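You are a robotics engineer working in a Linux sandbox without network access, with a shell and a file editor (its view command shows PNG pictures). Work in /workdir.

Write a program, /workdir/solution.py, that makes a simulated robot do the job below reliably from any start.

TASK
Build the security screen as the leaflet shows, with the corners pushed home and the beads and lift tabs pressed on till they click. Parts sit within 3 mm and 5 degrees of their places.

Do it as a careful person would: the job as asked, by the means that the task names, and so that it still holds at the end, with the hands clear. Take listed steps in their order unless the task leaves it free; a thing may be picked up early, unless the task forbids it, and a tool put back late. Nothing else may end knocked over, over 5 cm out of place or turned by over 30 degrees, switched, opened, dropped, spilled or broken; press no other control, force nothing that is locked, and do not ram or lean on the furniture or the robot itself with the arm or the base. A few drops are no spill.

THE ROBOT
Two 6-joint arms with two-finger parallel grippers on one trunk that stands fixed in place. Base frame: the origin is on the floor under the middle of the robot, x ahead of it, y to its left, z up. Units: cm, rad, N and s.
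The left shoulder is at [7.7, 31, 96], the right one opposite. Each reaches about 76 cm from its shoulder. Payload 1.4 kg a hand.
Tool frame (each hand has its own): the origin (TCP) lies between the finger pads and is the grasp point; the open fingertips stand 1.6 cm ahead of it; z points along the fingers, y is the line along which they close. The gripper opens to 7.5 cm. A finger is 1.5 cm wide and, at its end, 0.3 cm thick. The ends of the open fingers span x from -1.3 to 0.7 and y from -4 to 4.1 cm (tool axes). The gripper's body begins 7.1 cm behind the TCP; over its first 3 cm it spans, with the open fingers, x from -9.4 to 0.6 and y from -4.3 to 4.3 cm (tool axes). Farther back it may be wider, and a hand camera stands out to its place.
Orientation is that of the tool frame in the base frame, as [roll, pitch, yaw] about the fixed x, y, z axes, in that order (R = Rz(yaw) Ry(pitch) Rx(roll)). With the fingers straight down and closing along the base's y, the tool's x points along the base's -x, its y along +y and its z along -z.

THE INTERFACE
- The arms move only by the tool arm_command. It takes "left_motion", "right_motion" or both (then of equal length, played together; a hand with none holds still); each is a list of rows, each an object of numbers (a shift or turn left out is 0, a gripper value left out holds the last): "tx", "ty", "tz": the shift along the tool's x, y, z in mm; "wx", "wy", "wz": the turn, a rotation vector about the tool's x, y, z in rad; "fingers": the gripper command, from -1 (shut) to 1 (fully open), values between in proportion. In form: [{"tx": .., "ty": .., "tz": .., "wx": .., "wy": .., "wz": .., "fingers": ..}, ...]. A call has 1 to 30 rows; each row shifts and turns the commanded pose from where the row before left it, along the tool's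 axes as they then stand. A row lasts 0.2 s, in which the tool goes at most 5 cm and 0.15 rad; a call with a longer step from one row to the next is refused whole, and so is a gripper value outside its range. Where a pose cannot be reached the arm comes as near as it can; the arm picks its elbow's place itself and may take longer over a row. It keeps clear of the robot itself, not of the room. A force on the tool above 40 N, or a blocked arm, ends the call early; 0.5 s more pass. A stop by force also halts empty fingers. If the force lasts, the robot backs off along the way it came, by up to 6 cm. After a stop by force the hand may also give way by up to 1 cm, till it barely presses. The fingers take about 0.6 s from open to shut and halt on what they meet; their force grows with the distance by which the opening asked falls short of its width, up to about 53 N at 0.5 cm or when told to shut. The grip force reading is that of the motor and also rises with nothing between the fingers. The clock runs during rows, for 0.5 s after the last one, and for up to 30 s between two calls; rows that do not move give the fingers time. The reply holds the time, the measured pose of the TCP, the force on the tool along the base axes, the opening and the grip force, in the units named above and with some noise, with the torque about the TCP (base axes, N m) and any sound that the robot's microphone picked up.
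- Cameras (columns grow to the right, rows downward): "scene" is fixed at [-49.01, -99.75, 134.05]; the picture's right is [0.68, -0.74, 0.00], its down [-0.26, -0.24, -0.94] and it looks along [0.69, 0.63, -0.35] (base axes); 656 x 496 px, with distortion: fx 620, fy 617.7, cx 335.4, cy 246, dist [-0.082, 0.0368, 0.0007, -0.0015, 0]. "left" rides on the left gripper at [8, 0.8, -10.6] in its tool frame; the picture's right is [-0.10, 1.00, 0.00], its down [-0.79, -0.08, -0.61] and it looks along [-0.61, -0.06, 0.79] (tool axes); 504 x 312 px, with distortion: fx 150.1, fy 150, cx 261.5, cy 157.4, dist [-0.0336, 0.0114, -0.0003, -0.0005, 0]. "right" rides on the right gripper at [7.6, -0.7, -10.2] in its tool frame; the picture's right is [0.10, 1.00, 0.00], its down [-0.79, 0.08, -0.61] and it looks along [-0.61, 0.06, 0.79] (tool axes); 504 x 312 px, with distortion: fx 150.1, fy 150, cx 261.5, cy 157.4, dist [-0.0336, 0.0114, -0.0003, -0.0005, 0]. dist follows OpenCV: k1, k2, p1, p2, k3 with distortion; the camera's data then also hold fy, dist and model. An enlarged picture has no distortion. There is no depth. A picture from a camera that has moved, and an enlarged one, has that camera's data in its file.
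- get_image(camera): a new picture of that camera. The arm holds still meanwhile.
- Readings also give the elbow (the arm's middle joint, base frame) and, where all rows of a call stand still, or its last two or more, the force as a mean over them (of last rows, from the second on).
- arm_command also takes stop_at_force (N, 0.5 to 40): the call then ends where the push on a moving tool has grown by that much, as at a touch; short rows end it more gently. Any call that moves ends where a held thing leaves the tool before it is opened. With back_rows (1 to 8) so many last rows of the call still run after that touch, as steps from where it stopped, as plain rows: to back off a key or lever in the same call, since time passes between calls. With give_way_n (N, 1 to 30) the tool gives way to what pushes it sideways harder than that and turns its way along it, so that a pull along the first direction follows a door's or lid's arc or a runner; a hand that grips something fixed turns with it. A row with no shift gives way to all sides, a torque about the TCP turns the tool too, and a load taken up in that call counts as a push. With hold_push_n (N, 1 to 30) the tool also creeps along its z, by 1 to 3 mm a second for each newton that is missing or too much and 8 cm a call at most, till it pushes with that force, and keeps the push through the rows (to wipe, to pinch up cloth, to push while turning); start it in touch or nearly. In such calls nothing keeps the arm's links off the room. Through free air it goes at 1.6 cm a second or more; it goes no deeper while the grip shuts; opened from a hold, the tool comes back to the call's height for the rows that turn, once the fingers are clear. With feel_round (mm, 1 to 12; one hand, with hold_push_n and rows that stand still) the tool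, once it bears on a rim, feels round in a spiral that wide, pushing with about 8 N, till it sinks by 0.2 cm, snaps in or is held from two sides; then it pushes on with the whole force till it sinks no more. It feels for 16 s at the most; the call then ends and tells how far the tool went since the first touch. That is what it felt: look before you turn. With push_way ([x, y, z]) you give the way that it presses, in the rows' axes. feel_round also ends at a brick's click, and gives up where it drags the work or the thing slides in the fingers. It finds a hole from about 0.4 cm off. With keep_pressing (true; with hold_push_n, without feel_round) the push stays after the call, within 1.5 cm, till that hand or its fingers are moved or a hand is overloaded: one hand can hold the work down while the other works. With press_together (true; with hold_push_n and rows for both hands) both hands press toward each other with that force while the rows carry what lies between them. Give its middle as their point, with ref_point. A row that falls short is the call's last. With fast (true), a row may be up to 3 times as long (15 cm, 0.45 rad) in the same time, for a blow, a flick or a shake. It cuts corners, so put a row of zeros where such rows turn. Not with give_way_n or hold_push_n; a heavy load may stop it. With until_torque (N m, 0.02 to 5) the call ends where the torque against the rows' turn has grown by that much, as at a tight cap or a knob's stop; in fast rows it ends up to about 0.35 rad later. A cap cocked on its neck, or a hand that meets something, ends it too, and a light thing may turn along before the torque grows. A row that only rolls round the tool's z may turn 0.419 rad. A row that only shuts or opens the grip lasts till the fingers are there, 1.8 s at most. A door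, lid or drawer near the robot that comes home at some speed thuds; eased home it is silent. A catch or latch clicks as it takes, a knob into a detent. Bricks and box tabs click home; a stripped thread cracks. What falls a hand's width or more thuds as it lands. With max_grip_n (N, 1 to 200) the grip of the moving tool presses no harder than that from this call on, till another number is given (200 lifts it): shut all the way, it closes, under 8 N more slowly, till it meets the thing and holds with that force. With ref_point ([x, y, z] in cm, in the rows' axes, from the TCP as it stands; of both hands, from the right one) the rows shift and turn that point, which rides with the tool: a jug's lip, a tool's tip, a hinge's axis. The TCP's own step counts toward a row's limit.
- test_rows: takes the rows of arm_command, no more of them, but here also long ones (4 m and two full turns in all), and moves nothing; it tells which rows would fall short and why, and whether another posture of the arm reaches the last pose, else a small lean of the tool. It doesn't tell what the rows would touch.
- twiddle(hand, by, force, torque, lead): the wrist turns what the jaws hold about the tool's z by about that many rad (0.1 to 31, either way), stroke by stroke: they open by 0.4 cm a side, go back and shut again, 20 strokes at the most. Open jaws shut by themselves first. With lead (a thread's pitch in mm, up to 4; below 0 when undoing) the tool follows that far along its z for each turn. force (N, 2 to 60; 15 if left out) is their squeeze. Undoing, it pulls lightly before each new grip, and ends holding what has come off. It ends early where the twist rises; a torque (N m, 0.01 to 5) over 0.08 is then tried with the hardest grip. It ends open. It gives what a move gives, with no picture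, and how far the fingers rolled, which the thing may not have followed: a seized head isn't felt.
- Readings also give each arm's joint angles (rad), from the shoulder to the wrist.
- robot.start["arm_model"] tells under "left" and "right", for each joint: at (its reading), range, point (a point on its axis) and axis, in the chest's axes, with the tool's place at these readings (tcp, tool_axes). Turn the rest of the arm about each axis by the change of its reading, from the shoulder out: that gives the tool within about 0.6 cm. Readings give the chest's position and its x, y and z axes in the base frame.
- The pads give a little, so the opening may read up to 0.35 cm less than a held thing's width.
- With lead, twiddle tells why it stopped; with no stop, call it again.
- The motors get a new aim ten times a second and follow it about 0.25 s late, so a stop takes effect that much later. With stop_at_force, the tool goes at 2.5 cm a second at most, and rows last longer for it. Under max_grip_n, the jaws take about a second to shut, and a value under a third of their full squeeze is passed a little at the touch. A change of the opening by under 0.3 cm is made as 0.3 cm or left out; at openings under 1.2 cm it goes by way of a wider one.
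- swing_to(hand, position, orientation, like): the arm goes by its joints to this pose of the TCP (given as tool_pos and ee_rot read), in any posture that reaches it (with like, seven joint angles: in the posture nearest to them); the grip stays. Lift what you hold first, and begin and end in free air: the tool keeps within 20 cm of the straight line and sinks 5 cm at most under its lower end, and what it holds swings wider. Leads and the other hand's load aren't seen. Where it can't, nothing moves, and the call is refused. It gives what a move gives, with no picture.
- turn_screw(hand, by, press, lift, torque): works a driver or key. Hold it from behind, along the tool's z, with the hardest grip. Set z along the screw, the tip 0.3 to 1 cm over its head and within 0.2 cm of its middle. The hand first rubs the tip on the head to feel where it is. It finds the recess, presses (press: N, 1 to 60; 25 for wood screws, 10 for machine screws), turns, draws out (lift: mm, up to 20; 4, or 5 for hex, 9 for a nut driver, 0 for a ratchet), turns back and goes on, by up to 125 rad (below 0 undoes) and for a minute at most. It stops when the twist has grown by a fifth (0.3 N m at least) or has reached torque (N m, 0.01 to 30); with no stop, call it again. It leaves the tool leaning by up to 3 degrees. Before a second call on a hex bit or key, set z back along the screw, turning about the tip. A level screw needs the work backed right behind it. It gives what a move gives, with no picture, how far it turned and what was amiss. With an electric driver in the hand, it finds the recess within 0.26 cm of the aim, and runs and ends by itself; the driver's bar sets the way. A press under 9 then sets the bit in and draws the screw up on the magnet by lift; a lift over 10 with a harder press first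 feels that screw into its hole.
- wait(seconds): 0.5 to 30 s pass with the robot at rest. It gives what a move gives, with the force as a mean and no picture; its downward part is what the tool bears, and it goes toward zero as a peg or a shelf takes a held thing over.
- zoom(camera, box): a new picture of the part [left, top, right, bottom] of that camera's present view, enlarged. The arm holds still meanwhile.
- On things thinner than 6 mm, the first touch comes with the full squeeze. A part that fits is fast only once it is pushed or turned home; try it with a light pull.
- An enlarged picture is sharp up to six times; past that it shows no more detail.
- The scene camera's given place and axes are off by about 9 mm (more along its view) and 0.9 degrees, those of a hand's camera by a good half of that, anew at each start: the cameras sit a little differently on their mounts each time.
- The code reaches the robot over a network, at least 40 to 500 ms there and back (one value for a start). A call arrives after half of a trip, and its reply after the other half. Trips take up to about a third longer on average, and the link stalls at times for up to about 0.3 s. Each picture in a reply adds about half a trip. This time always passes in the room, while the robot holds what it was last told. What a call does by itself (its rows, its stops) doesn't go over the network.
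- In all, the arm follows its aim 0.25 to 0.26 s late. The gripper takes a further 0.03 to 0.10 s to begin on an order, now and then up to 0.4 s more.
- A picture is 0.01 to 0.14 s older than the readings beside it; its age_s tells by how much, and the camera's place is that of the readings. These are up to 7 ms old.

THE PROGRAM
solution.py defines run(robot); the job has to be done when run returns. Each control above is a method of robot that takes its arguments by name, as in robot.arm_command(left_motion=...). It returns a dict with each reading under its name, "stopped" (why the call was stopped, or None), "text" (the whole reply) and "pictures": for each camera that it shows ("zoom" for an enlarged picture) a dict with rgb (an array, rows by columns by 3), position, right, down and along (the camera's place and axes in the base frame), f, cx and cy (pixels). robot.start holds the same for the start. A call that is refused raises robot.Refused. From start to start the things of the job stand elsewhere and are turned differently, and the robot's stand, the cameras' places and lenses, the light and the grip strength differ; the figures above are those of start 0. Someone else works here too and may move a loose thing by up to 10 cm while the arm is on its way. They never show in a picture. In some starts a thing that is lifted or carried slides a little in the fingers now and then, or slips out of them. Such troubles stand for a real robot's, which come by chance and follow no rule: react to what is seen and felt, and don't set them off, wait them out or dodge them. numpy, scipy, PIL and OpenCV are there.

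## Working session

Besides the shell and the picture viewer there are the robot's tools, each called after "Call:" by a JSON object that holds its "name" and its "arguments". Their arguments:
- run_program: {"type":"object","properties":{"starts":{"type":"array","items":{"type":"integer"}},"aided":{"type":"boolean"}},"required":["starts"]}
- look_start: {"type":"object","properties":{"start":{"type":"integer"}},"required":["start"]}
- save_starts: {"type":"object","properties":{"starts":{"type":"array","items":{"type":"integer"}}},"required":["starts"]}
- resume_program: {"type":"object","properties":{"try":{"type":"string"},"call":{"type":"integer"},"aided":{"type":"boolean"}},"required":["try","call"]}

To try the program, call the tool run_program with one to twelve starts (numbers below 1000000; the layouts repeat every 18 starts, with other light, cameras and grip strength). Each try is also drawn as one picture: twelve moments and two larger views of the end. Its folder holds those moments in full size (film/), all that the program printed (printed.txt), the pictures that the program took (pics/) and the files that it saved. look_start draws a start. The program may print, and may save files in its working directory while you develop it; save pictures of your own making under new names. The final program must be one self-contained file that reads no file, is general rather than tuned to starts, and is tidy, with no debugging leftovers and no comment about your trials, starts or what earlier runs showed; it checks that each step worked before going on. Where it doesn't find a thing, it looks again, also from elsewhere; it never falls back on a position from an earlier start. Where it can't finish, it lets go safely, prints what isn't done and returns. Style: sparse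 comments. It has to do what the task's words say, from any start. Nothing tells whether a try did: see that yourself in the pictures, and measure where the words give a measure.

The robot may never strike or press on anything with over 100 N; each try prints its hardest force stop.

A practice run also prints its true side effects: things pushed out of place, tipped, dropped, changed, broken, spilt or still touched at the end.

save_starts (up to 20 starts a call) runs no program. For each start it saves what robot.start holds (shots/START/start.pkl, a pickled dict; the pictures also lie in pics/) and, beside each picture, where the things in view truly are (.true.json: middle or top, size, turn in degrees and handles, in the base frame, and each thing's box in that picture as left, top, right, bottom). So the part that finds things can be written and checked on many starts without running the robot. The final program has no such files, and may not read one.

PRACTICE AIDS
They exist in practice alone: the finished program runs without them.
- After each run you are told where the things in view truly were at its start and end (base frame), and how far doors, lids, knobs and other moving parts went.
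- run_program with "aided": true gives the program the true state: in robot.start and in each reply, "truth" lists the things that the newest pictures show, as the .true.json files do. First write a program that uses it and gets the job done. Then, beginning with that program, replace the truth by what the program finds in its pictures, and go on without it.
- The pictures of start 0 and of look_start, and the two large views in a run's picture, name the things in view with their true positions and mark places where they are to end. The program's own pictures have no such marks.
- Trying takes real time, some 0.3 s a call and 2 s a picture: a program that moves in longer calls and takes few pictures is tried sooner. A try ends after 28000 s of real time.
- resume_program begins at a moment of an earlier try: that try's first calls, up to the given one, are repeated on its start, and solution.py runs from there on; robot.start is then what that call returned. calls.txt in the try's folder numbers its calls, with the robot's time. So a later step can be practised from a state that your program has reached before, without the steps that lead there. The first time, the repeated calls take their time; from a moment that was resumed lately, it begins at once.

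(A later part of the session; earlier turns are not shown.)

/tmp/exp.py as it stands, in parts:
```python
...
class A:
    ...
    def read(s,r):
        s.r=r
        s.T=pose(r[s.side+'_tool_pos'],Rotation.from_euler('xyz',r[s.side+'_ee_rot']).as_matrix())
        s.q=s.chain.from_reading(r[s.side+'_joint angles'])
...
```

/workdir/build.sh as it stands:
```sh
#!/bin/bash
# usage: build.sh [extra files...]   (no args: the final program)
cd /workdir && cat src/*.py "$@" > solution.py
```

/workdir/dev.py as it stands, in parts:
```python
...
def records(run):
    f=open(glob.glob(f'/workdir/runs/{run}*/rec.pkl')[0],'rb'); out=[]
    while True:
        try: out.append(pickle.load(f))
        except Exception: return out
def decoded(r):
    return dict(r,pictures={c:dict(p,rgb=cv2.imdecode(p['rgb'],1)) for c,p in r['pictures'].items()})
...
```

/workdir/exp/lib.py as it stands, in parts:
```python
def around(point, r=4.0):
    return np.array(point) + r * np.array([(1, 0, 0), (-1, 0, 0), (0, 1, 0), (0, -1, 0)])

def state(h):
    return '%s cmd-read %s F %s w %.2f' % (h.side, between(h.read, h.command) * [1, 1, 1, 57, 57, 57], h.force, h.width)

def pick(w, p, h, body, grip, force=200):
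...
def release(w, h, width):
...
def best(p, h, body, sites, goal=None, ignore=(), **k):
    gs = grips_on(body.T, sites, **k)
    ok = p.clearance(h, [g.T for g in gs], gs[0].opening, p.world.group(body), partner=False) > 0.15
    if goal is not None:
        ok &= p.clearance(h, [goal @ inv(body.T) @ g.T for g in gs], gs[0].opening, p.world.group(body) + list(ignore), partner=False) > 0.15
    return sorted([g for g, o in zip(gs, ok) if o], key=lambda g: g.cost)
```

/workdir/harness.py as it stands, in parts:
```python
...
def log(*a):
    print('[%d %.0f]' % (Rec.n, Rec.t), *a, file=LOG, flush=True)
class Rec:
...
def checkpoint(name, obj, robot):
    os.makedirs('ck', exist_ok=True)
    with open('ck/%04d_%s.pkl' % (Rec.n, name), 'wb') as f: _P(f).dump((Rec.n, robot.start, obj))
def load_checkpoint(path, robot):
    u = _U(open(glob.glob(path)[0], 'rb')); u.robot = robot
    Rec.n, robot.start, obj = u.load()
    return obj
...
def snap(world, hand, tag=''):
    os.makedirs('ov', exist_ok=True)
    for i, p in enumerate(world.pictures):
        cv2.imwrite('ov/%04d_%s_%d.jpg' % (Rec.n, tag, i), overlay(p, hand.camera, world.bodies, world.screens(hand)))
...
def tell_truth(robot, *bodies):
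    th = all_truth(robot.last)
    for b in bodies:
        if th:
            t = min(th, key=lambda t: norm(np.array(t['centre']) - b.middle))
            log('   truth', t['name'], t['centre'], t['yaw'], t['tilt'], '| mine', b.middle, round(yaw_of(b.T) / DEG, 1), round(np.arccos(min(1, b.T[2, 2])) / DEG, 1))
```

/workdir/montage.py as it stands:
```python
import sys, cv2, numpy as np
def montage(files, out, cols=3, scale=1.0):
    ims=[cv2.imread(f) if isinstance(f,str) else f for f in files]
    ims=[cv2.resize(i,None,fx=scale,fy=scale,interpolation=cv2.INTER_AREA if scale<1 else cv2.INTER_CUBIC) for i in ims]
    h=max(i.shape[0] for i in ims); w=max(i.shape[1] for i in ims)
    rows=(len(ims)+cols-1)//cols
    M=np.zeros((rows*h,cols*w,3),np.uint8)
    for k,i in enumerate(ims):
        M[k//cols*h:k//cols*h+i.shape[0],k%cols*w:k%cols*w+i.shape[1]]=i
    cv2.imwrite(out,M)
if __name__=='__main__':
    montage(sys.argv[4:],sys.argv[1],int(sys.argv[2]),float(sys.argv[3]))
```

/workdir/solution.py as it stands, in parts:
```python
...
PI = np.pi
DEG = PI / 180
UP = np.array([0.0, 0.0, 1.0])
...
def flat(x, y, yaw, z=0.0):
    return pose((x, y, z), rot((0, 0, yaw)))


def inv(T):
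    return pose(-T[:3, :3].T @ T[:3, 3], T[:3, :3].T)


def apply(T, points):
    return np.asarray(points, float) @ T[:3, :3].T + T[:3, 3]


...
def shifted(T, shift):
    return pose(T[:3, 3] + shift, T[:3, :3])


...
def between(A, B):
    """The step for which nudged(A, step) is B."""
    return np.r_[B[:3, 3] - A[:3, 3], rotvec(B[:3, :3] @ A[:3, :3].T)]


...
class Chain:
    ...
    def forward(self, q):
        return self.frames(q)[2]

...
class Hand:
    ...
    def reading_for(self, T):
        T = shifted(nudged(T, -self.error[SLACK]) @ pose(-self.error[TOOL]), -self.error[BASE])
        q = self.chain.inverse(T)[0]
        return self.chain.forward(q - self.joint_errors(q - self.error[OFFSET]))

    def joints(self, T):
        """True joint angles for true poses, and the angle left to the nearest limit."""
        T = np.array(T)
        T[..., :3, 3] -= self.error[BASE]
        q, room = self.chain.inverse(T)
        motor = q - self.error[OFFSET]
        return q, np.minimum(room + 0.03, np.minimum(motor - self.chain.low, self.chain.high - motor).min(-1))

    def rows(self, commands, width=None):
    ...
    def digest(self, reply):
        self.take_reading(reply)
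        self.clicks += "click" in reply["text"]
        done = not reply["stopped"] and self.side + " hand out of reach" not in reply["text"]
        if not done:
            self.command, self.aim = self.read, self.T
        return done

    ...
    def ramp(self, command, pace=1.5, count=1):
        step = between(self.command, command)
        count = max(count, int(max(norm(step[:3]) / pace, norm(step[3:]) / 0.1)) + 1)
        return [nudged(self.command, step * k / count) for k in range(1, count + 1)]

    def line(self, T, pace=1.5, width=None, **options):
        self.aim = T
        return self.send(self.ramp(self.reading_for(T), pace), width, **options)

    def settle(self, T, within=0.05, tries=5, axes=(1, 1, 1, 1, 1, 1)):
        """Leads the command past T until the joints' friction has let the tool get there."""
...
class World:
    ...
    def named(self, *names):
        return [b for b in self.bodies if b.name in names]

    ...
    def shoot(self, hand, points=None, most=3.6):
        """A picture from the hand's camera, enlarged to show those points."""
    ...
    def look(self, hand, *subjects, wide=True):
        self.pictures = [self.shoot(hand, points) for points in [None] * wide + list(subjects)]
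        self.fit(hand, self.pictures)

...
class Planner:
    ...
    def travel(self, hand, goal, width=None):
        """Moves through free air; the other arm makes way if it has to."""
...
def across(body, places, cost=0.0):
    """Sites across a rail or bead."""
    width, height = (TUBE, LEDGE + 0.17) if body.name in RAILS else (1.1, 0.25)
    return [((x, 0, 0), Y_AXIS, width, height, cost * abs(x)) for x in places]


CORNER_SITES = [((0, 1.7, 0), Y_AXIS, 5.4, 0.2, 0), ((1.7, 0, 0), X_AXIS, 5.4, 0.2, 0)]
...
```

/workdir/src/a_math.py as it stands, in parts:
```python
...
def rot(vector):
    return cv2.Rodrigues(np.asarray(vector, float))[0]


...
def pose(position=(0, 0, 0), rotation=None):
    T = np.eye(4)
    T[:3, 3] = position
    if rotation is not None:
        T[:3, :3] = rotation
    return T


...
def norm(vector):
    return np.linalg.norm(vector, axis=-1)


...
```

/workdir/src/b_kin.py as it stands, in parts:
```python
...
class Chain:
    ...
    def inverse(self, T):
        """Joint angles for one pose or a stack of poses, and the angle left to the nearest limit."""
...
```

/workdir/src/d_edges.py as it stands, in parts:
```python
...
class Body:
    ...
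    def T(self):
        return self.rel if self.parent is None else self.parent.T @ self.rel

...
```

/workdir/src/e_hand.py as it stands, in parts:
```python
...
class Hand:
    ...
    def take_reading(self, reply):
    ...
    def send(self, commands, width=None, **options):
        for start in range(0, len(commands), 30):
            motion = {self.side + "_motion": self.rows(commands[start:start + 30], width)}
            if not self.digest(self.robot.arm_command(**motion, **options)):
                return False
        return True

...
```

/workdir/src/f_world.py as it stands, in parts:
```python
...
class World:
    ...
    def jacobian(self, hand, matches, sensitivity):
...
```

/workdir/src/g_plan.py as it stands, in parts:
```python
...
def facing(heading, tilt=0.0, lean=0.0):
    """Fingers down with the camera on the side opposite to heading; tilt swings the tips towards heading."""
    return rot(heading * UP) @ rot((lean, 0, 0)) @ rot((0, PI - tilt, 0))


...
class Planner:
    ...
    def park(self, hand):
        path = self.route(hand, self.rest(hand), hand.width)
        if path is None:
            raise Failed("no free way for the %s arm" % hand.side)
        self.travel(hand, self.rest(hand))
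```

View /workdir/v/a.png

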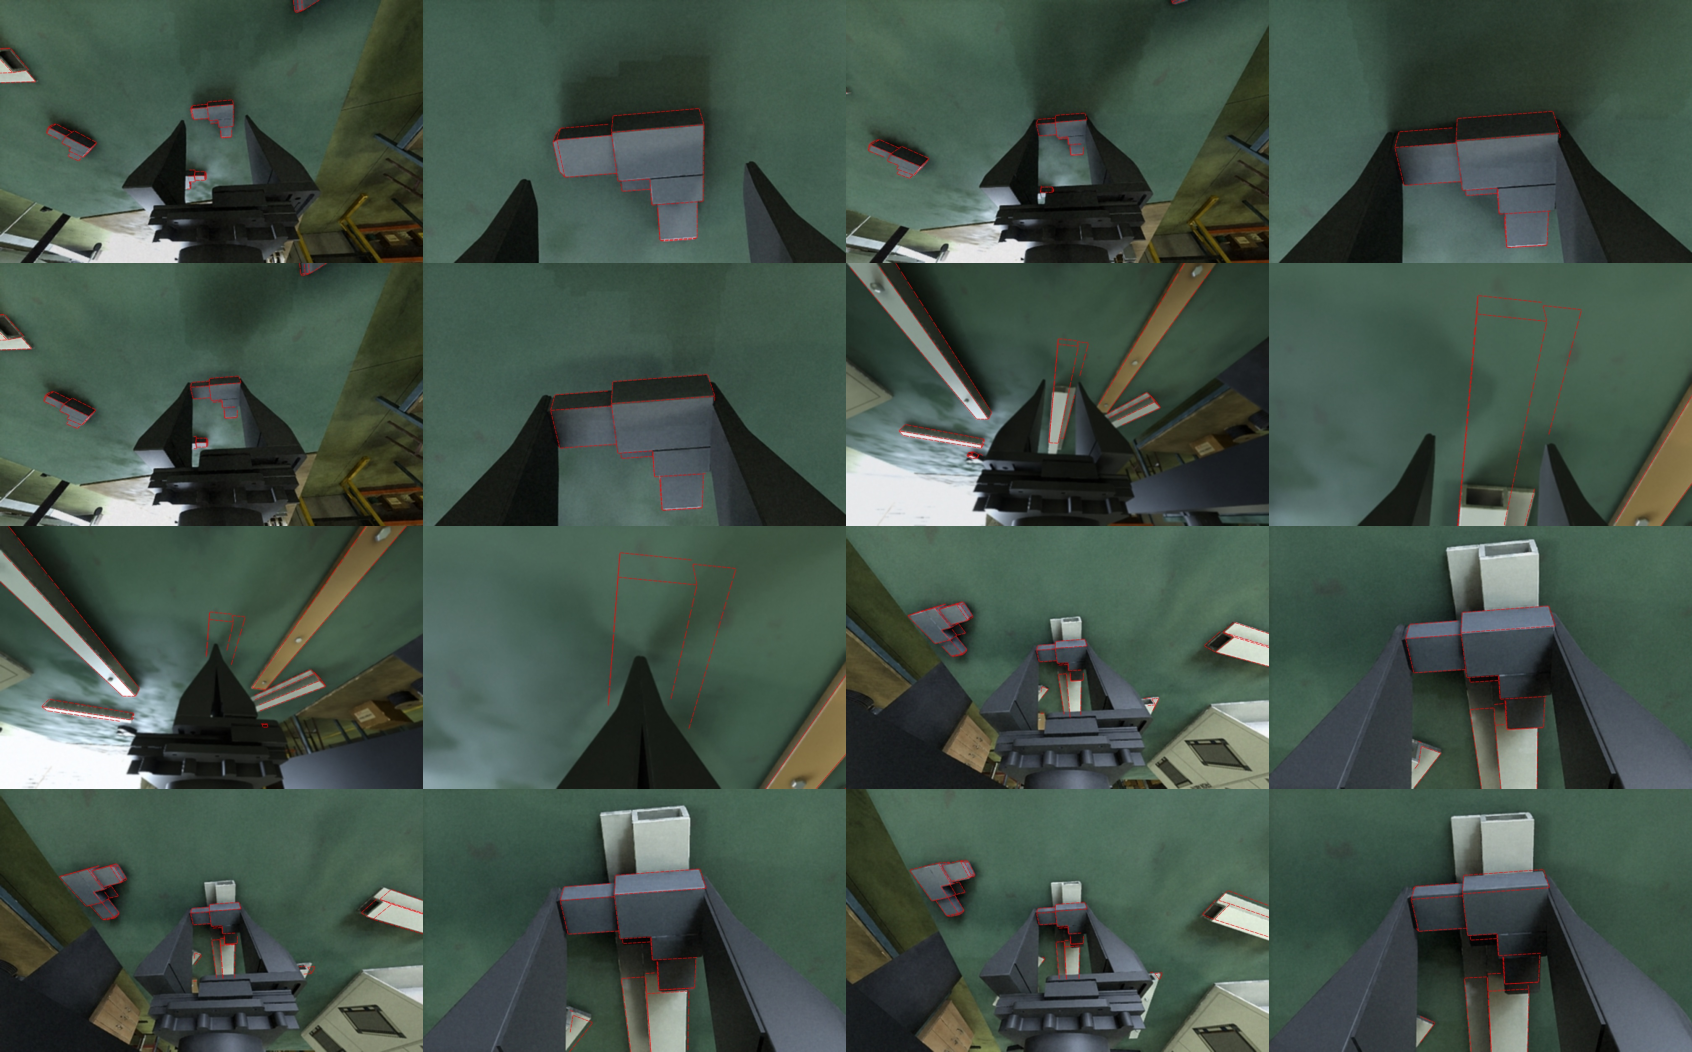

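```bash
cd /workdir && cat > stiff.py <<'EOF'
exec(open('/workdir/dev.py').read())
recs=[]
for k,r in enumerate(sys.argv[1:]): recs+=records(r)[k>0:]
st=decoded(recs[0][2])
class R: start=st
for side in ('left','right'):
    h=Hand(R,side); cmd=h.read
    for i,(n,k,r) in enumerate(recs):
        if n!='arm_command': continue
        for row in k.get(side+'_motion',[]):
            cmd=cmd@pose(np.array([row['tx'],row['ty'],row['tz']])/10,rot([row['wx'],row['wy'],row['wz']]))
        h.take_reading(r)
        if side+'_motion' not in k: continue
        dq=h.chain.inverse(cmd)[0]-h.chain.inverse(h.read)[0]
        J=h.chain.jacobian(h.q); tau=-J.T@np.r_[np.array(r[side+'_ft_force'])/100,r[side+'_torque']]
        print(i,side,'dq',dq*57.3,'tau',tau,'K',(tau/dq).round(0) if norm(dq)>0.05 else '')
EOF
python stiff.py 008 009 | grep left
```

```text
1 left dq [-0.06  0.01 -0.01  0.    0.    0.05] tau [-0.04  0.12  0.18  0.1   0.04 -0.01] K 
4 left dq [-0.08  0.02 -0.03  0.01  0.    0.04] tau [-0.08 -0.02 -0.36 -0.32  0.07 -0.04] K 
6 left dq [-0.08  0.02 -0.03  0.01  0.    0.04] tau [ 0.07 -0.09 -0.15 -0.07 -0.03  0.01] K 
15 left dq [ 0.57 -0.43 -0.    0.36  0.04  0.38] tau [-0.11  0.46  1.14  0.44 -0.03 -0.09] K 
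17 left dq [ 0.29 -0.34  0.32 -0.25  0.43  0.5 ] tau [-0.18  0.65  2.3   1.41  0.07  0.01] K 
19 left dq [-0.21  0.4  -0.07 -0.05  0.47  0.14] tau [-0.07 -1.28 -3.05 -2.21  0.06  0.15] K 
21 left dq [ 0.17  0.48 -0.89  0.84 -0.41 -0.43] tau [-0.04 -1.01 -1.82 -1.21  0.02 -0.26] K 
23 left dq [-0.05  0.25 -0.15 -0.07  0.36  0.39] tau [-0.61 -2.27 -4.01 -3.37  0.02  0.41] K 
25 left dq [ 0.07  0.05  0.22 -0.29 -0.35 -0.24] tau [ 0.39 -2.64 -4.06 -3.28 -0.06 -0.12] K 
27 left dq [ 0.31 -0.25  0.08  0.35  0.5   0.49] tau [ 0.36  0.11  1.31  1.2  -0.27  0.15] K 
41 left dq [-0.23  0.42 -0.07 -0.52  0.02 -0.56] tau [-0.22 -0.7  -1.99 -1.39  0.2  -0.32] K 
44 left dq [-0.34  0.44 -0.04 -0.07  0.   -0.22] tau [-0.18  0.34 -0.12 -0.32  0.04 -0.03] K 
45 left dq [-0.22  0.52 -0.06 -0.17  0.05 -0.12] tau [ 0.17  0.17 -0.85 -0.85 -0.11 -0.12] K 
46 left dq [-0.31  0.46  0.01 -0.22  0.12 -0.03] tau [ 0.01  1.06  0.79  0.08 -0.18  0.1 ] K 
47 left dq [-0.13  0.55  0.01 -0.24  0.11  0.05] tau [-0.38 -0.09  0.02  0.06  0.18 -0.03] K 
48 left dq [-0.01  0.61  0.02 -0.27  0.12  0.14] tau [-0.27 -0.1  -0.23 -0.19  0.13 -0.08] K 
49 left dq [-0.11  0.59 -0.25  0.03  0.15  0.22] tau [ 0.2  -0.64 -1.42 -0.84 -0.08 -0.09] K 
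50 left dq [-0.06  0.42 -0.01 -0.18  0.12  0.04] tau [ 0.33 -0.33 -1.34 -0.93 -0.12 -0.14] K 
51 left dq [-0.01  0.45 -0.07 -0.09  0.14  0.04] tau [ 0.43  0.17 -0.35 -0.35 -0.2  -0.04] K 
54 left dq [-0.06 -0.67  0.03  0.22 -0.02  0.05] tau [-0.03 -0.87 -0.48  0.1   0.11  0.05] K 
69 left dq [-0.32 -0.45 -0.1   0.11 -0.23  0.19] tau [ 0.44 -0.02  1.85  1.46 -0.18 -0.19] K 
70 left dq [-0.18  1.78  0.41 -1.94 -0.09  0.15] tau [-0.02  2.34  0.63 -0.58  0.27  0.13] K 
73 left dq [-0.13  3.09  0.85 -3.49  0.73 -0.16] tau [ 0.    4.23  1.53 -0.81  0.25  0.02] K [ -0.  79. 103.  13.  20.  -7.]
74 left dq [-0.38  4.34  1.36 -5.08  1.22  0.09] tau [-0.06  5.07  0.72 -1.69  0.29  0.33] K [  9.  67.  30.  19.  14. 202.]
75 left dq [-0.22  5.56  1.68 -6.42  2.08  0.3 ] tau [ 0.21  7.07  2.22 -1.52  0.42  0.12] K [-53.  73.  76.  14.  12.  24.]
76 left dq [-0.09  6.69  1.96 -7.7   3.26  0.67] tau [ 0.2   8.97  3.03 -1.73  0.76  0.17] K [-128.   77.   89.   13.   13.   14.]
77 left dq [ 0.05  7.22  2.37 -9.08  4.45  1.08] tau [ 0.32  9.61  3.28 -1.86  0.85  0.17] K [354.  76.  79.  12.  11.   9.]
80 left dq [-0.02  7.3   2.32 -9.3   5.76  0.64] tau [-0.42  9.45  3.28 -1.85  1.32  0.1 ] K [1115.   74.   81.   11.   13.    9.]
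81 left dq [-0.47  7.33  2.09 -9.29  6.46  0.39] tau [-0.92  9.21  3.02 -1.9   1.4   0.12] K [112.  72.  83.  12.  12.  17.]
82 left dq [-0.86  7.36  1.69 -9.01  7.19  0.25] tau [-1.03  9.23  3.   -1.95  1.59  0.12] K [ 69.  72. 101.  12.  13.  28.]
83 left dq [-0.93  7.1   1.63 -9.11  8.48  0.34] tau [-1.17  8.56  2.27 -2.23  1.73  0.13] K [72. 69. 80. 14. 12. 21.]
84 left dq [-1.25  7.01  1.6  -9.21  9.43  0.11] tau [-1.33  8.68  2.74 -1.9   1.86  0.08] K [61. 71. 98. 12. 11. 42.]
85 left dq [-1.45  7.13  1.52 -9.32  9.79  0.04] tau [-1.79  8.23  2.13 -2.22  2.    0.14] K [ 71.  66.  80.  14.  12. 219.]
86 left dq [-1.54  7.18  1.24 -9.14 10.48 -0.04] tau [-2.29  8.08  1.52 -2.55  2.15  0.1 ] K [  85.   64.   70.   16.   12. -132.]
87 left dq [-1.69  6.9   1.44 -9.46 11.09  0.03] tau [-1.8   8.08  1.84 -2.33  2.13  0.16] K [ 61.  67.  73.  14.  11. 283.]
88 left dq [-2.01  6.94  1.41 -9.6  11.19 -0.05] tau [-2.44  7.89  1.75 -2.38  2.36  0.11] K [  70.   65.   71.   14.   12. -136.]
89 left dq [-2.33  6.95  1.31 -9.72 11.37 -0.05] tau [-2.37  8.24  1.85 -2.46  2.43  0.13] K [  58.   68.   81.   14.   12. -168.]
90 left dq [-3.08  7.23  0.67 -9.35 11.61 -0.8 ] tau [-2.26  8.26  2.14 -2.28  2.45  0.09] K [ 42.  65. 182.  14.  12.  -6.]
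```

```bash
cd /workdir
cat >> exp/lib.py <<'EOF'

K = np.array([80, 80, 80, 10, 10, 10]) * 100.0
def loaded(h, T, force, point):
    q = h.chain.inverse(h.reading_for(T))[0]
    J = h.chain.jacobian(h.joints(T)[0])
    return h.chain.forward(q + J.T @ np.r_[force, np.cross(point - T[:3, 3], force)] / K)
def felt(h, point):
    dq = h.chain.inverse(h.command)[0] - h.chain.inverse(h.read)[0]
    wr = np.linalg.solve(h.chain.jacobian(h.true_q).T, K * dq)
    return np.r_[wr[:3], (wr[3:] - np.cross(point - h.T[:3, 3], wr[:3])) / 100]
def both(w, commands, count=3, **k):
    ramps = {h: h.ramp(c, 1.0, count) for h, c in commands.items()}
    n = max(map(len, ramps.values()))
    r = w.robot.arm_command(**{h.side + '_motion': h.rows(h.ramp(c, 1.0, n)) for h, c in commands.items()}, **k)
    return all([h.digest(r) for h in w.hands])
def tip(h): return apply(h.T, (0, 0, 1.1))
EOF
cat > exp/e2.py <<'EOF'

def run(robot):
    robot = Rec(robot)
    w, p = load_checkpoint('/workdir/runs/008*/ck/0040*', robot)
    L, R = w.hands
    rail = w.named('top rail')[0]; corner = w.named('corner')[2]
    rail.rel = flat(41.2, 19.8, 95 * DEG, 74) @ flat(0, -0.6, 0)
    seat = flat(13, 0, PI / 2)
    goal = rail.T @ seat
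    gs = [g for g in best(p, L, corner, CORNER_SITES[1:], goal, [rail], tilts=[20 * DEG])]
    gs.sort(key=lambda g: g.cost + (g.T[:3, 0] @ corner.T[:3, 1] > 0))
    pick(w, p, L, corner, gs[0])
    L.line(shifted(L.T, 3 * UP))
    gs = best(p, R, rail, across(rail, [-9.5]), tilts=[20 * DEG])
    gs.sort(key=lambda g: g.T[1, 0])
    pick(w, p, R, rail, gs[0])
    if R.width < 1: return
    tool = lambda gap, z: shifted(rail.T @ flat(gap, 0, 0) @ seat, z * UP) @ inv(corner.rel)
    p.travel(L, tool(2.8, 2.5))
    L.line(tool(2.8, 0.4))
    w.look(L, around(corner.middle, 5)); snap(w, L, 'near'); tell_truth(robot, corner, rail)
    log('settle', L.settle(tool(2.5, 0.03), 0.04), state(L))
    w.look(L, around(corner.middle, 5)); snap(w, L, 'near'); log(between(tool(2.5, 0.03), L.T))
    checkpoint('mouth', (w, p), robot)
    way = -rail.T[:3, 0]; R0 = R.T; L0 = tool(0, 0.03)
    for f in (0, 1, 2, 4, 6, 8, 10, 12, 14, 16, 18, 20, 22, 24, 26, 28):
        gap = (L0[:3, 3] - L.T[:3, 3]) @ way
        ok = both(w, {L: loaded(L, shifted(L0, -way * (gap - 0.3)), f * way, tip(L)), R: loaded(R, R0, -f * way - 2 * UP, tip(R))})
        log(f, 'rel', between(rail.T @ seat, corner.T) * [1, 1, 1, 57, 57, 57], 'L', between(L0, L.T) * [1, 1, 1, 57, 57, 57], 'R', between(R0, R.T) * [1, 1, 1, 57, 57, 57])
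        log('      ', felt(L, tip(L)), L.force, felt(R, tip(R)), R.force)
        w.pictures = [w.shoot(L, around(corner.middle, 5))]; snap(w, L, 'push'); tell_truth(robot, corner, rail)
        if L.clicks or not ok: break
    both(w, {L: L.reading_for(L.T), R: R.reading_for(R.T)}, 8)
    w.look(L, around(corner.middle, 5)); snap(w, L, 'home'); tell_truth(robot, corner, rail)
    checkpoint('home', (w, p), robot)
EOF
./build.sh harness.py exp/lib.py exp/e2.py
```

```text
(no output)
```

Call:
{"name": "resume_program", "arguments": {"try": "runs/008_start4", "call": 40, "aided": true}}

```text
start 4: the program ran to its end; ended at 112 s after 66 calls; force stops 0; side effects: ss top is still touched; ss corner2 is still touched; picture: runs/010_start4/film.png
truly, at the start (base frame, cm): studded bottom rail middle [57.4, 5.3, 74.9], turned -80.0 degrees; plain top rail middle [42.3, 12.0, 74.7], turned 95.0 degrees; security mesh panel middle [45.6, -35.8, 82.9], turned -9.0 degrees; short screen rail middle [32.7, 13.4, 74.7], turned -120.0 degrees; short screen rail middle [65.2, 26.5, 74.7], turned -15.0 degrees; screen corner stake middle [28.3, 29.3, 74.7], turned -77.0 degrees; screen corner stake middle [63.7, 38.2, 74.7], turned -67.0 degrees; screen corner stake middle [40.3, 40.8, 74.7], turned -11.0 degrees; screen corner stake middle [48.5, 53.7, 74.7], turned 74.0 degrees; short clamping bead middle [57.0, -17.7, 74.6], turned -4.0 degrees; short clamping bead middle [33.7, -13.2, 74.6], turned 27.0 degrees; long clamping bead middle [42.9, -27.2, 74.6], turned -5.0 degrees; long clamping bead middle [26.6, -36.9, 74.6], turned 89.0 degrees; lift tab middle [30.5, -35.6, 74.8], turned 92.0 degrees; lift tab middle [45.1, -5.9, 74.8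], turned -119.0 degrees; slotted mesh stand middle [45.6, -36.0, 75.6], turned -99.0 degrees
truly, at the end (base frame, cm): studded bottom rail middle [57.4, 5.3, 74.9], turned -80.0 degrees; plain top rail middle [41.0, 19.3, 75.0], turned 95.0 degrees; security mesh panel middle [45.6, -35.8, 82.9], turned -9.0 degrees; short screen rail middle [32.7, 13.4, 74.7], turned -120.0 degrees; short screen rail middle [65.2, 26.5, 74.7], turned -15.0 degrees; screen corner stake middle [28.3, 29.3, 74.7], turned -77.0 degrees; screen corner stake middle [63.7, 38.2, 74.7], turned -67.0 degrees; screen corner stake middle [38.9, 30.4, 74.8], turned -174.0 degrees; screen corner stake middle [48.5, 53.7, 74.7], turned 74.0 degrees; short clamping bead middle [57.0, -17.7, 74.6], turned -4.0 degrees; short clamping bead middle [33.7, -13.2, 74.6], turned 27.0 degrees; long clamping bead middle [42.9, -27.2, 74.6], turned -5.0 degrees; long clamping bead middle [26.6, -36.9, 74.6], turned 89.0 degrees; lift tab middle [30.5, -35.6, 74.8], turned 92.0 degrees; lift tab middle [45.1, -5.9, 74.8], turned -119.0 degrees; leaflet middle [79.8, -5.7, 87.3], turned -82.0 degrees
```

```bash
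cd /workdir && d=$(ls -d runs/* | tail -1) && cat $d/log.txt && python montage.py v/a.png 4 0.4 $d/ov/*{near_1,push_0,home_1}*
```

```text
[43 55] agree (np.float64(0.8166045315386765), np.float64(32.85193863341259))
[43 55]    truth screen corner stake [40.3, 40.8, 74.7] -11.0 0 | mine [40.41 40.74 74.7 ] -11.5 0.0
[44 57] left cmd-read [-0.08 -0.   -0.27 -0.08  0.21 -0.13] F [-4.8  0.3  2.7] w 6.80
[47 59] settle True [-0.03 -0.01  0.03 -0.    0.   -0.  ] left cmd-read [-0.03 -0.04 -0.26  0.12  0.12  0.05] F [-1.7  0.7 -0.5] w 6.80
[49 62] closed [ 0.02  0.03  0.01 -0.    0.   -0.  ] left cmd-read [-0.08 -0.08 -0.24  0.14  0.23 -0.02] F [0.49 0.44 1.4 ] w 5.29
[51 62] held [ 0.05  0.04  0.   -0.    0.01  0.  ] (np.float64(0.802476418177911), np.float64(25.188731842062094))
[51 62]    truth screen corner stake [40.4, 40.8, 74.7] -11.0 0 | mine [40.46 40.79 74.69] -11.5 0.4
[55 69] agree (np.float64(0.8893473580531785), np.float64(14.555512748826686))
[55 69]    truth plain top rail [41.2, 19.8, 74.7] 95.0 0 | mine [41.23 19.72 74.7 ] 94.8 0.0
[56 70] right cmd-read [-0.21 -0.01 -0.36 -0.24  0.37  0.18] F [ 9.6 11.3 -0.5] w 3.47
[60 74] settle True [ 0.01  0.04  0.    0.   -0.    0.  ] right cmd-read [-0.1  -0.29 -0.3  -0.39  0.36 -0.02] F [3.  3.7 0.9] w 3.47
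[62 76] closed [-0.08 -0.05  0.04 -0.    0.   -0.  ] right cmd-read [-0.01 -0.2  -0.33 -0.15 -0.01  0.06] F [0.74 0.65 0.89] w 1.93
[64 76] held [-0.06 -0.08  0.03 -0.    0.   -0.  ] (np.float64(0.8868861083378429), np.float64(9.097546620667393))
[64 76]    truth plain top rail [41.1, 19.8, 74.7] 95.0 0 | mine [41.18 19.64 74.73] 94.5 0.1
[68 83]    truth screen corner stake [38.8, 33.8, 75.4] -175.0 1 | mine [38.91 33.64 75.35] -175.7 0.4
[68 83]    truth plain top rail [41.1, 19.8, 74.7] 95.0 0 | mine [41.13 19.64 74.73] 94.7 0.5
[73 88] settle True left cmd-read [ 0.08  0.02 -0.02  0.07 -0.07 -0.13] F [1.4 0.6 0.4] w 5.29
[75 88] [-0.03 -0.06 -0.05 -0.    0.    0.  ]
[76 90] 0 rel [-0.12  2.13  0.11  0.06 -0.   -0.31] L [-0.24  2.17 -0.03 -0.06  0.1  -0.26] R [-0.1   0.04 -0.08 -0.12  0.1   0.04]
[76 90]        [-0.48 -0.85  0.18  0.18 -0.17  0.11] [ 1.5  2.2 -0.2] [-2.29 -2.66 -1.91  0.69 -0.59 -0.11] [-10.8 -10.6   1.5]
[77 90]    truth screen corner stake [38.8, 33.2, 74.7] -175.0 1 | mine [38.86 32.98 74.74] -175.6 0.7
[77 90]    truth plain top rail [41.1, 19.8, 74.7] 95.0 0 | mine [41.02 19.68 74.63] 94.7 0.7
[78 91] 1 rel [ 0.09  1.51 -0.03 -0.34 -0.12 -0.42] L [-0.17  1.68 -0.06 -0.23 -0.12 -0.2 ] R [-0.17  0.16 -0.04  0.11  0.    0.23]
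[78 91]        [ 1.81  0.41  0.32 -0.25  0.52 -0.1 ] [ 1.1  0.8 -0.7] [ 4.14  4.25 -1.61 -0.94  1.03  0.21] [-3.9 -5.   2.4]
[79 91]    truth screen corner stake [38.9, 32.7, 74.7] -175.0 1 | mine [38.94 32.48 74.72] -175.5 0.6
[79 91]    truth plain top rail [41.1, 19.8, 74.7] 95.0 0 | mine [40.93 19.79 74.71] 94.9 0.6
[80 93] 2 rel [ 0.18  0.55 -0.15 -1.35 -0.05 -0.27] L [-0.09  1.01 -0.04 -1.07 -0.05 -0.11] R [-0.2   0.42  0.03  0.28  0.    0.16]
[80 93]        [-0.79 -1.9   0.48  0.19 -0.22  0.06] [ 1.1  3.5 -0.5] [-7.38 -6.73 -2.27  2.19 -1.86 -0.35] [-0.7 -2.1  1.1]
[81 93]    truth screen corner stake [38.9, 32.1, 74.8] -175.0 1 | mine [39.02 31.8  74.77] -175.4 1.3
[81 93]    truth plain top rail [41.1, 20.0, 74.8] 95.0 0 | mine [40.9  20.06 74.81] 94.8 0.7
[82 94] 4 rel [ 0.2   0.03 -0.24 -1.39  0.05  0.11] L [-0.04  0.56 -0.02 -0.82  0.05  0.1 ] R [-0.25  0.49  0.03  0.57 -0.   -0.02]
[82 94]        [-1.58 -5.19  0.36  0.4  -0.51  0.12] [ 2.9  3.8 -1.2] [ 3.19  5.49 -1.59 -0.62  0.83  0.26] [-3.8 -7.8  0.9]
[83 94]    truth screen corner stake [39.0, 31.7, 74.8] -175.0 1 | mine [39.07 31.36 74.79] -175.2 1.1
[83 94]    truth plain top rail [41.1, 20.0, 74.7] 95.0 0 | mine [40.88 20.14 74.86] 94.7 0.8
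[84 96] 6 rel [ 0.29 -0.61 -0.4  -1.72 -0.27 -0.  ] L [-0.01  0.06 -0.03 -0.81 -0.26  0.09] R [-0.26  0.62  0.04  0.91  0.01  0.09]
[84 96]        [ 2.53 -5.79  0.25  0.08  0.61 -0.13] [ 2.6  7.2 -1.6] [ 4.46  8.8  -1.43 -1.04  1.18  0.33] [-4.6 -9.4  2.3]
[85 96]    truth screen corner stake [39.0, 31.2, 74.8] -175.0 1 | mine [39.11 30.85 74.77] -175.2 0.9
[85 96]    truth plain top rail [41.1, 20.1, 74.7] 95.0 0 | mine [40.85 20.28 74.93] 94.8 1.1
[86 97] 8 rel [ 0.28 -0.81 -0.54 -1.47  0.24 -0.42] L [-0.06 -0.08 -0.03 -0.45  0.   -0.03] R [-0.2   0.7   0.13  1.02 -0.24  0.39]
[86 97]        [  1.   -10.51   0.17   0.54   0.04   0.11] [-2.7  8.9  0.3] [ 3.05  9.54 -1.64 -0.7   0.89  0.22] [8.  0.5 0.8]
[87 97]    truth screen corner stake [39.0, 31.2, 74.7] -175.0 1 | mine [39.05 30.73 74.76] -175.4 0.8
[87 97]    truth plain top rail [41.1, 20.0, 74.7] 95.0 0 | mine [40.87 20.35 75.03] 95.1 1.1
[88 99] 10 rel [ 0.26 -0.97 -0.59 -1.44  0.4  -0.4 ] L [-0.11 -0.2  -0.04 -0.35  0.07  0.12] R [-0.18  0.75  0.15  1.08 -0.33  0.51]
[88 99]        [  2.1  -12.07   0.13   0.43   0.29   0.03] [-3.8 10.6 -0.1] [ 1.65 10.27 -1.71 -0.38  0.6   0.14] [ 4.9 -5.7  0.8]
[89 99]    truth screen corner stake [39.0, 31.2, 74.7] -175.0 1 | mine [39.01 30.61 74.74] -175.2 0.8
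[89 99]    truth plain top rail [41.1, 20.0, 74.7] 95.0 0 | mine [40.87 20.4  75.06] 95.2 1.1
[90 100] 12 rel [ 0.3  -1.14 -0.69 -1.52  0.66 -0.35] L [-0.12 -0.34 -0.02 -0.31  0.09  0.4 ] R [-0.14  0.79  0.24  1.2  -0.58  0.75]
[90 100]        [  3.44 -13.38  -0.16   0.28   0.62  -0.09] [-0.8 13.7  0.6] [ 5.7  16.37 -1.64 -1.47  1.66  0.32] [15.2  2.2  0.8]
[91 100]    truth screen corner stake [39.0, 31.1, 74.7] -174.0 1 | mine [39.01 30.47 74.77] -174.9 0.8
[91 100]    truth plain top rail [41.1, 19.9, 74.7] 95.0 0 | mine [40.88 20.44 75.16] 95.4 1.2
[92 102] 14 rel [ 0.36 -1.2  -0.53 -1.59  0.57 -0.52] L [-0.1  -0.55 -0.01 -0.51  0.18  0.59] R [-0.03  0.65  0.13  1.08 -0.4   1.11]
[92 102]        [  2.68 -15.31  -0.06   0.31   0.38  -0.09] [ 4.  15.6 -1.9] [-5.17  8.95 -2.    1.09 -0.99 -0.35] [ -7.3 -21.8   2.2]
[93 102]    truth screen corner stake [39.0, 30.9, 74.7] -174.0 1 | mine [39.03 30.25 74.78] -174.7 1.0
[93 102]    truth plain top rail [41.2, 19.8, 74.7] 96.0 0 | mine [40.92 20.29 75.04] 95.8 1.1
[94 103] 16 rel [ 0.26 -1.42 -0.72 -1.72  0.62 -0.27] L [-0.13 -0.66 -0.01 -0.52  0.19  0.81] R [ 0.03  0.76  0.27  1.2  -0.45  1.08]
[94 103]        [  4.12 -17.87  -0.17   0.41   0.69  -0.15] [-2.2 16.8 -0.1] [-13.54   2.79  -2.81   3.29  -3.05  -0.78] [13.5 -2.8  0.5]
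[95 103]    truth screen corner stake [39.0, 30.9, 74.7] -174.0 1 | mine [39.01 30.14 74.78] -174.5 1.0
[95 103]    truth plain top rail [41.2, 19.7, 74.7] 96.0 0 | mine [40.98 20.4  75.2 ] 95.8 1.2
[96 105] 18 rel [ 0.26 -1.5  -0.66 -1.76  1.   -0.2 ] L [-0.16 -0.85  0.03 -0.44  0.31  1.06] R [ 0.05  0.67  0.21  1.32 -0.7   1.26]
[96 105]        [  4.88 -18.72  -0.53   0.17   0.87  -0.27] [ 4.1 20.6 -3.4] [ 3.85 22.21 -1.57 -1.41  1.38  0.15] [ -6.5 -24.9   2.1]
[97 105]    truth screen corner stake [39.0, 30.7, 74.8] -174.0 1 | mine [38.99 29.95 74.82] -174.3 1.0
[97 105]    truth plain top rail [41.2, 19.6, 74.7] 96.0 0 | mine [40.98 20.31 75.15] 95.9 1.3
[98 106] 20 rel [ 0.31 -1.66 -0.71 -1.88  0.93 -0.28] L [-0.23 -1.01 -0.   -0.56  0.3   1.11] R [-0.01  0.68  0.23  1.32 -0.64  1.39]
[98 106]        [  7.07 -21.03  -0.51   0.24   1.4   -0.34] [-0.3 23.  -2.3] [ 4.59 25.01 -1.63 -1.61  1.59  0.18] [ -7.1 -29.1   1.9]
[99 106]    truth screen corner stake [38.9, 30.6, 74.8] -173.0 1 | mine [38.92 29.8  74.79] -174.2 1.1
[99 106]    truth plain top rail [41.2, 19.5, 74.7] 96.0 0 | mine [40.9  20.31 75.17] 96.1 1.3
[100 108] 22 rel [ 0.25 -1.8  -0.73 -1.8   1.04 -0.29] L [-0.26 -1.13  0.02 -0.59  0.52  1.15] R [ 0.04  0.7   0.31  1.2  -0.54  1.44]
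[100 108]        [  5.93 -23.62  -0.62   0.36   1.    -0.24] [-4.1 23.3 -0.4] [-9.39 13.63 -2.64  2.01 -1.88 -0.6 ] [  5.5 -17.6   2.4]
[101 108]    truth screen corner stake [38.8, 30.6, 74.8] -173.0 1 | mine [38.89 29.68 74.81] -174.2 1.3
[101 108]    truth plain top rail [41.2, 19.5, 74.7] 96.0 0 | mine [40.93 20.33 75.23] 96.1 1.2
[102 109]   reply: stopped in row 2 (left hand): the arm was blocked (arm near the other arm); the commanded pose is now the measured one ['stops so far: 1', 'stopped in row 2 (left hand): the arm was blocked (arm near the other arm); the commanded pose is now the measured one']
[102 109] 24 rel [ 0.19 -0.16  0.17  2.77  1.12  0.38] L [-0.22 -0.56 -0.    1.32  0.44  1.25] R [-0.1  -0.22  0.45 -1.46 -0.65  0.88]
[102 109]        [-0.  0. -0. -0.  0. -0.] [ 0.  -0.4 -0.3] [-0. -0. -0.  0.  0. -0.] [-5.1 -6.3  0.5]
[103 109]    truth screen corner stake [38.9, 30.4, 74.8] -174.0 1 | mine [38.93 30.29 74.72] -174.0 1.6
[103 109]    truth plain top rail [41.1, 19.3, 75.0] 95.0 1 | mine [40.9  19.36 74.91] 95.5 1.5
[104 112]   reply: None ['stops so far: 1']
[106 112]    truth screen corner stake [38.9, 30.4, 74.8] -174.0 1 | mine [38.89 30.24 74.67] -174.1 1.4
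[106 112]    truth plain top rail [41.0, 19.3, 75.0] 95.0 1 | mine [41.01 19.28 74.97] 95.4 1.4
```

View /workdir/v/a.png

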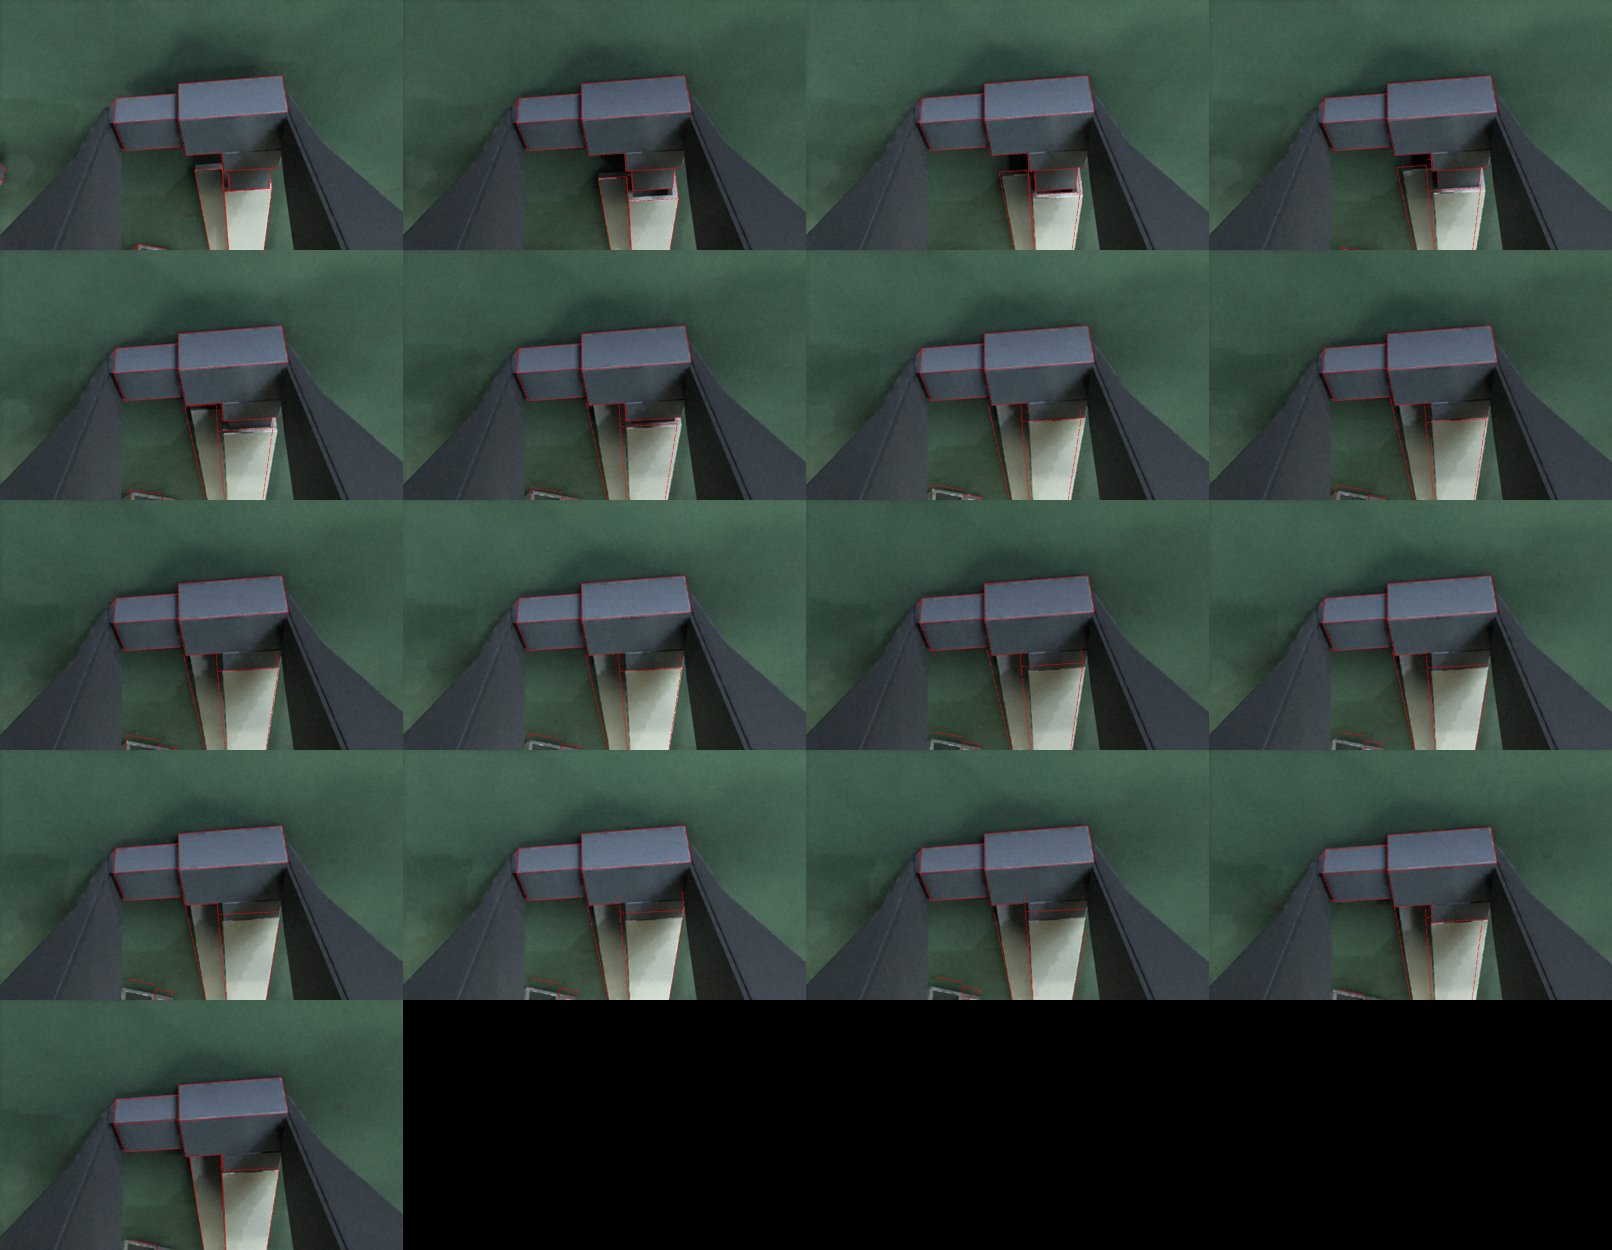

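```bash
cd /workdir
cat > exp/e3.py <<'EOF'

def run(robot):
    robot = Rec(robot)
    w, p = load_checkpoint('/workdir/runs/010*/ck/0106*', robot)
    L, R = w.hands
    rail = w.named('top rail')[0]; corner = w.named('corner')[2]
    seat = flat(13, 0, PI / 2)
    way = -rail.T[:3, 0]; R0 = R.T; L0 = L.T
    for f in (1, 2, 4, 6, 8, 10, 12, 14, 16, 18):
        ok = both(w, {L: loaded(L, L0, -f * way, tip(L)), R: loaded(R, R0, f * way - 2 * UP, tip(R))})
        d = between(rail.T @ seat, corner.T)
        log(f, 'rel', d * [1, 1, 1, 57, 57, 57])
        if d[1] > 2 or not ok: break
    both(w, {L: L.reading_for(L.T), R: R.reading_for(R.T)}, 8)
    w.look(L, around(corner.middle, 5)); tell_truth(robot, corner, rail)
    release(w, L, 6.8); release(w, R, 3.4); p.park(R)
    p.travel(L, pose((42, 18, 81), facing(0)))
    rnd = np.random.default_rng(1); q = L.chain.inverse(L.command)[0]; q0 = q.copy(); data = []
    v = np.zeros(6)
    for k in range(110):
        v = 0.6 * v + rnd.normal(size=6) * 0.2 * DEG - 0.08 * (q - q0)
        q = q + v * (k % 10 != 9)
        L.send([L.chain.forward(q)])
        data.append((q, L.chain.inverse(L.read)[0], L.q))
    np.save('fr.npy', np.array(data))
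EOF
./build.sh harness.py exp/lib.py exp/e3.py
```

```text
(no output)
```

Call:
{"name": "resume_program", "arguments": {"try": "runs/010_start4", "call": 106, "aided": true}}

```text
start 4: the program ran to its end; ended at 232 s after 128 calls; force stops 0; side effects: none; picture: runs/011_start4/film.png
truly, at the start (base frame, cm): studded bottom rail middle [57.4, 5.3, 74.9], turned -80.0 degrees; plain top rail middle [42.3, 12.0, 74.7], turned 95.0 degrees; security mesh panel middle [45.6, -35.8, 82.9], turned -9.0 degrees; short screen rail middle [32.7, 13.4, 74.7], turned -120.0 degrees; short screen rail middle [65.2, 26.5, 74.7], turned -15.0 degrees; screen corner stake middle [28.3, 29.3, 74.7], turned -77.0 degrees; screen corner stake middle [63.7, 38.2, 74.7], turned -67.0 degrees; screen corner stake middle [40.3, 40.8, 74.7], turned -11.0 degrees; screen corner stake middle [48.5, 53.7, 74.7], turned 74.0 degrees; short clamping bead middle [57.0, -17.7, 74.6], turned -4.0 degrees; short clamping bead middle [33.7, -13.2, 74.6], turned 27.0 degrees; long clamping bead middle [42.9, -27.2, 74.6], turned -5.0 degrees; long clamping bead middle [26.6, -36.9, 74.6], turned 89.0 degrees; lift tab middle [30.5, -35.6, 74.8], turned 92.0 degrees; lift tab middle [45.1, -5.9, 74.8], turned -119.0 degrees; slotted mesh stand middle [45.6, -36.0, 75.6], turned -99.0 degrees
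truly, at the end (base frame, cm): studded bottom rail middle [57.4, 5.3, 74.9], turned -80.0 degrees; plain top rail middle [41.6, 18.1, 74.7], turned 95.0 degrees; security mesh panel middle [45.6, -35.8, 82.9], turned -9.0 degrees; short screen rail middle [32.7, 13.4, 74.7], turned -120.0 degrees; short screen rail middle [65.2, 26.5, 74.7], turned -15.0 degrees; screen corner stake middle [28.3, 29.3, 74.7], turned -77.0 degrees; screen corner stake middle [63.7, 38.2, 74.7], turned -67.0 degrees; screen corner stake middle [38.8, 32.2, 74.7], turned -174.0 degrees; screen corner stake middle [48.5, 53.7, 74.7], turned 74.0 degrees; short clamping bead middle [57.0, -17.7, 74.6], turned -4.0 degrees; short clamping bead middle [33.7, -13.2, 74.6], turned 27.0 degrees; long clamping bead middle [42.9, -27.2, 74.6], turned -5.0 degrees; long clamping bead middle [26.6, -36.9, 74.6], turned 89.0 degrees; lift tab middle [30.5, -35.6, 74.8], turned 92.0 degrees; lift tab middle [45.1, -5.9, 74.8], turned -119.0 degrees; slotted mesh stand middle [45.6, -36.0, 75.6], turned -99.0 degrees
```

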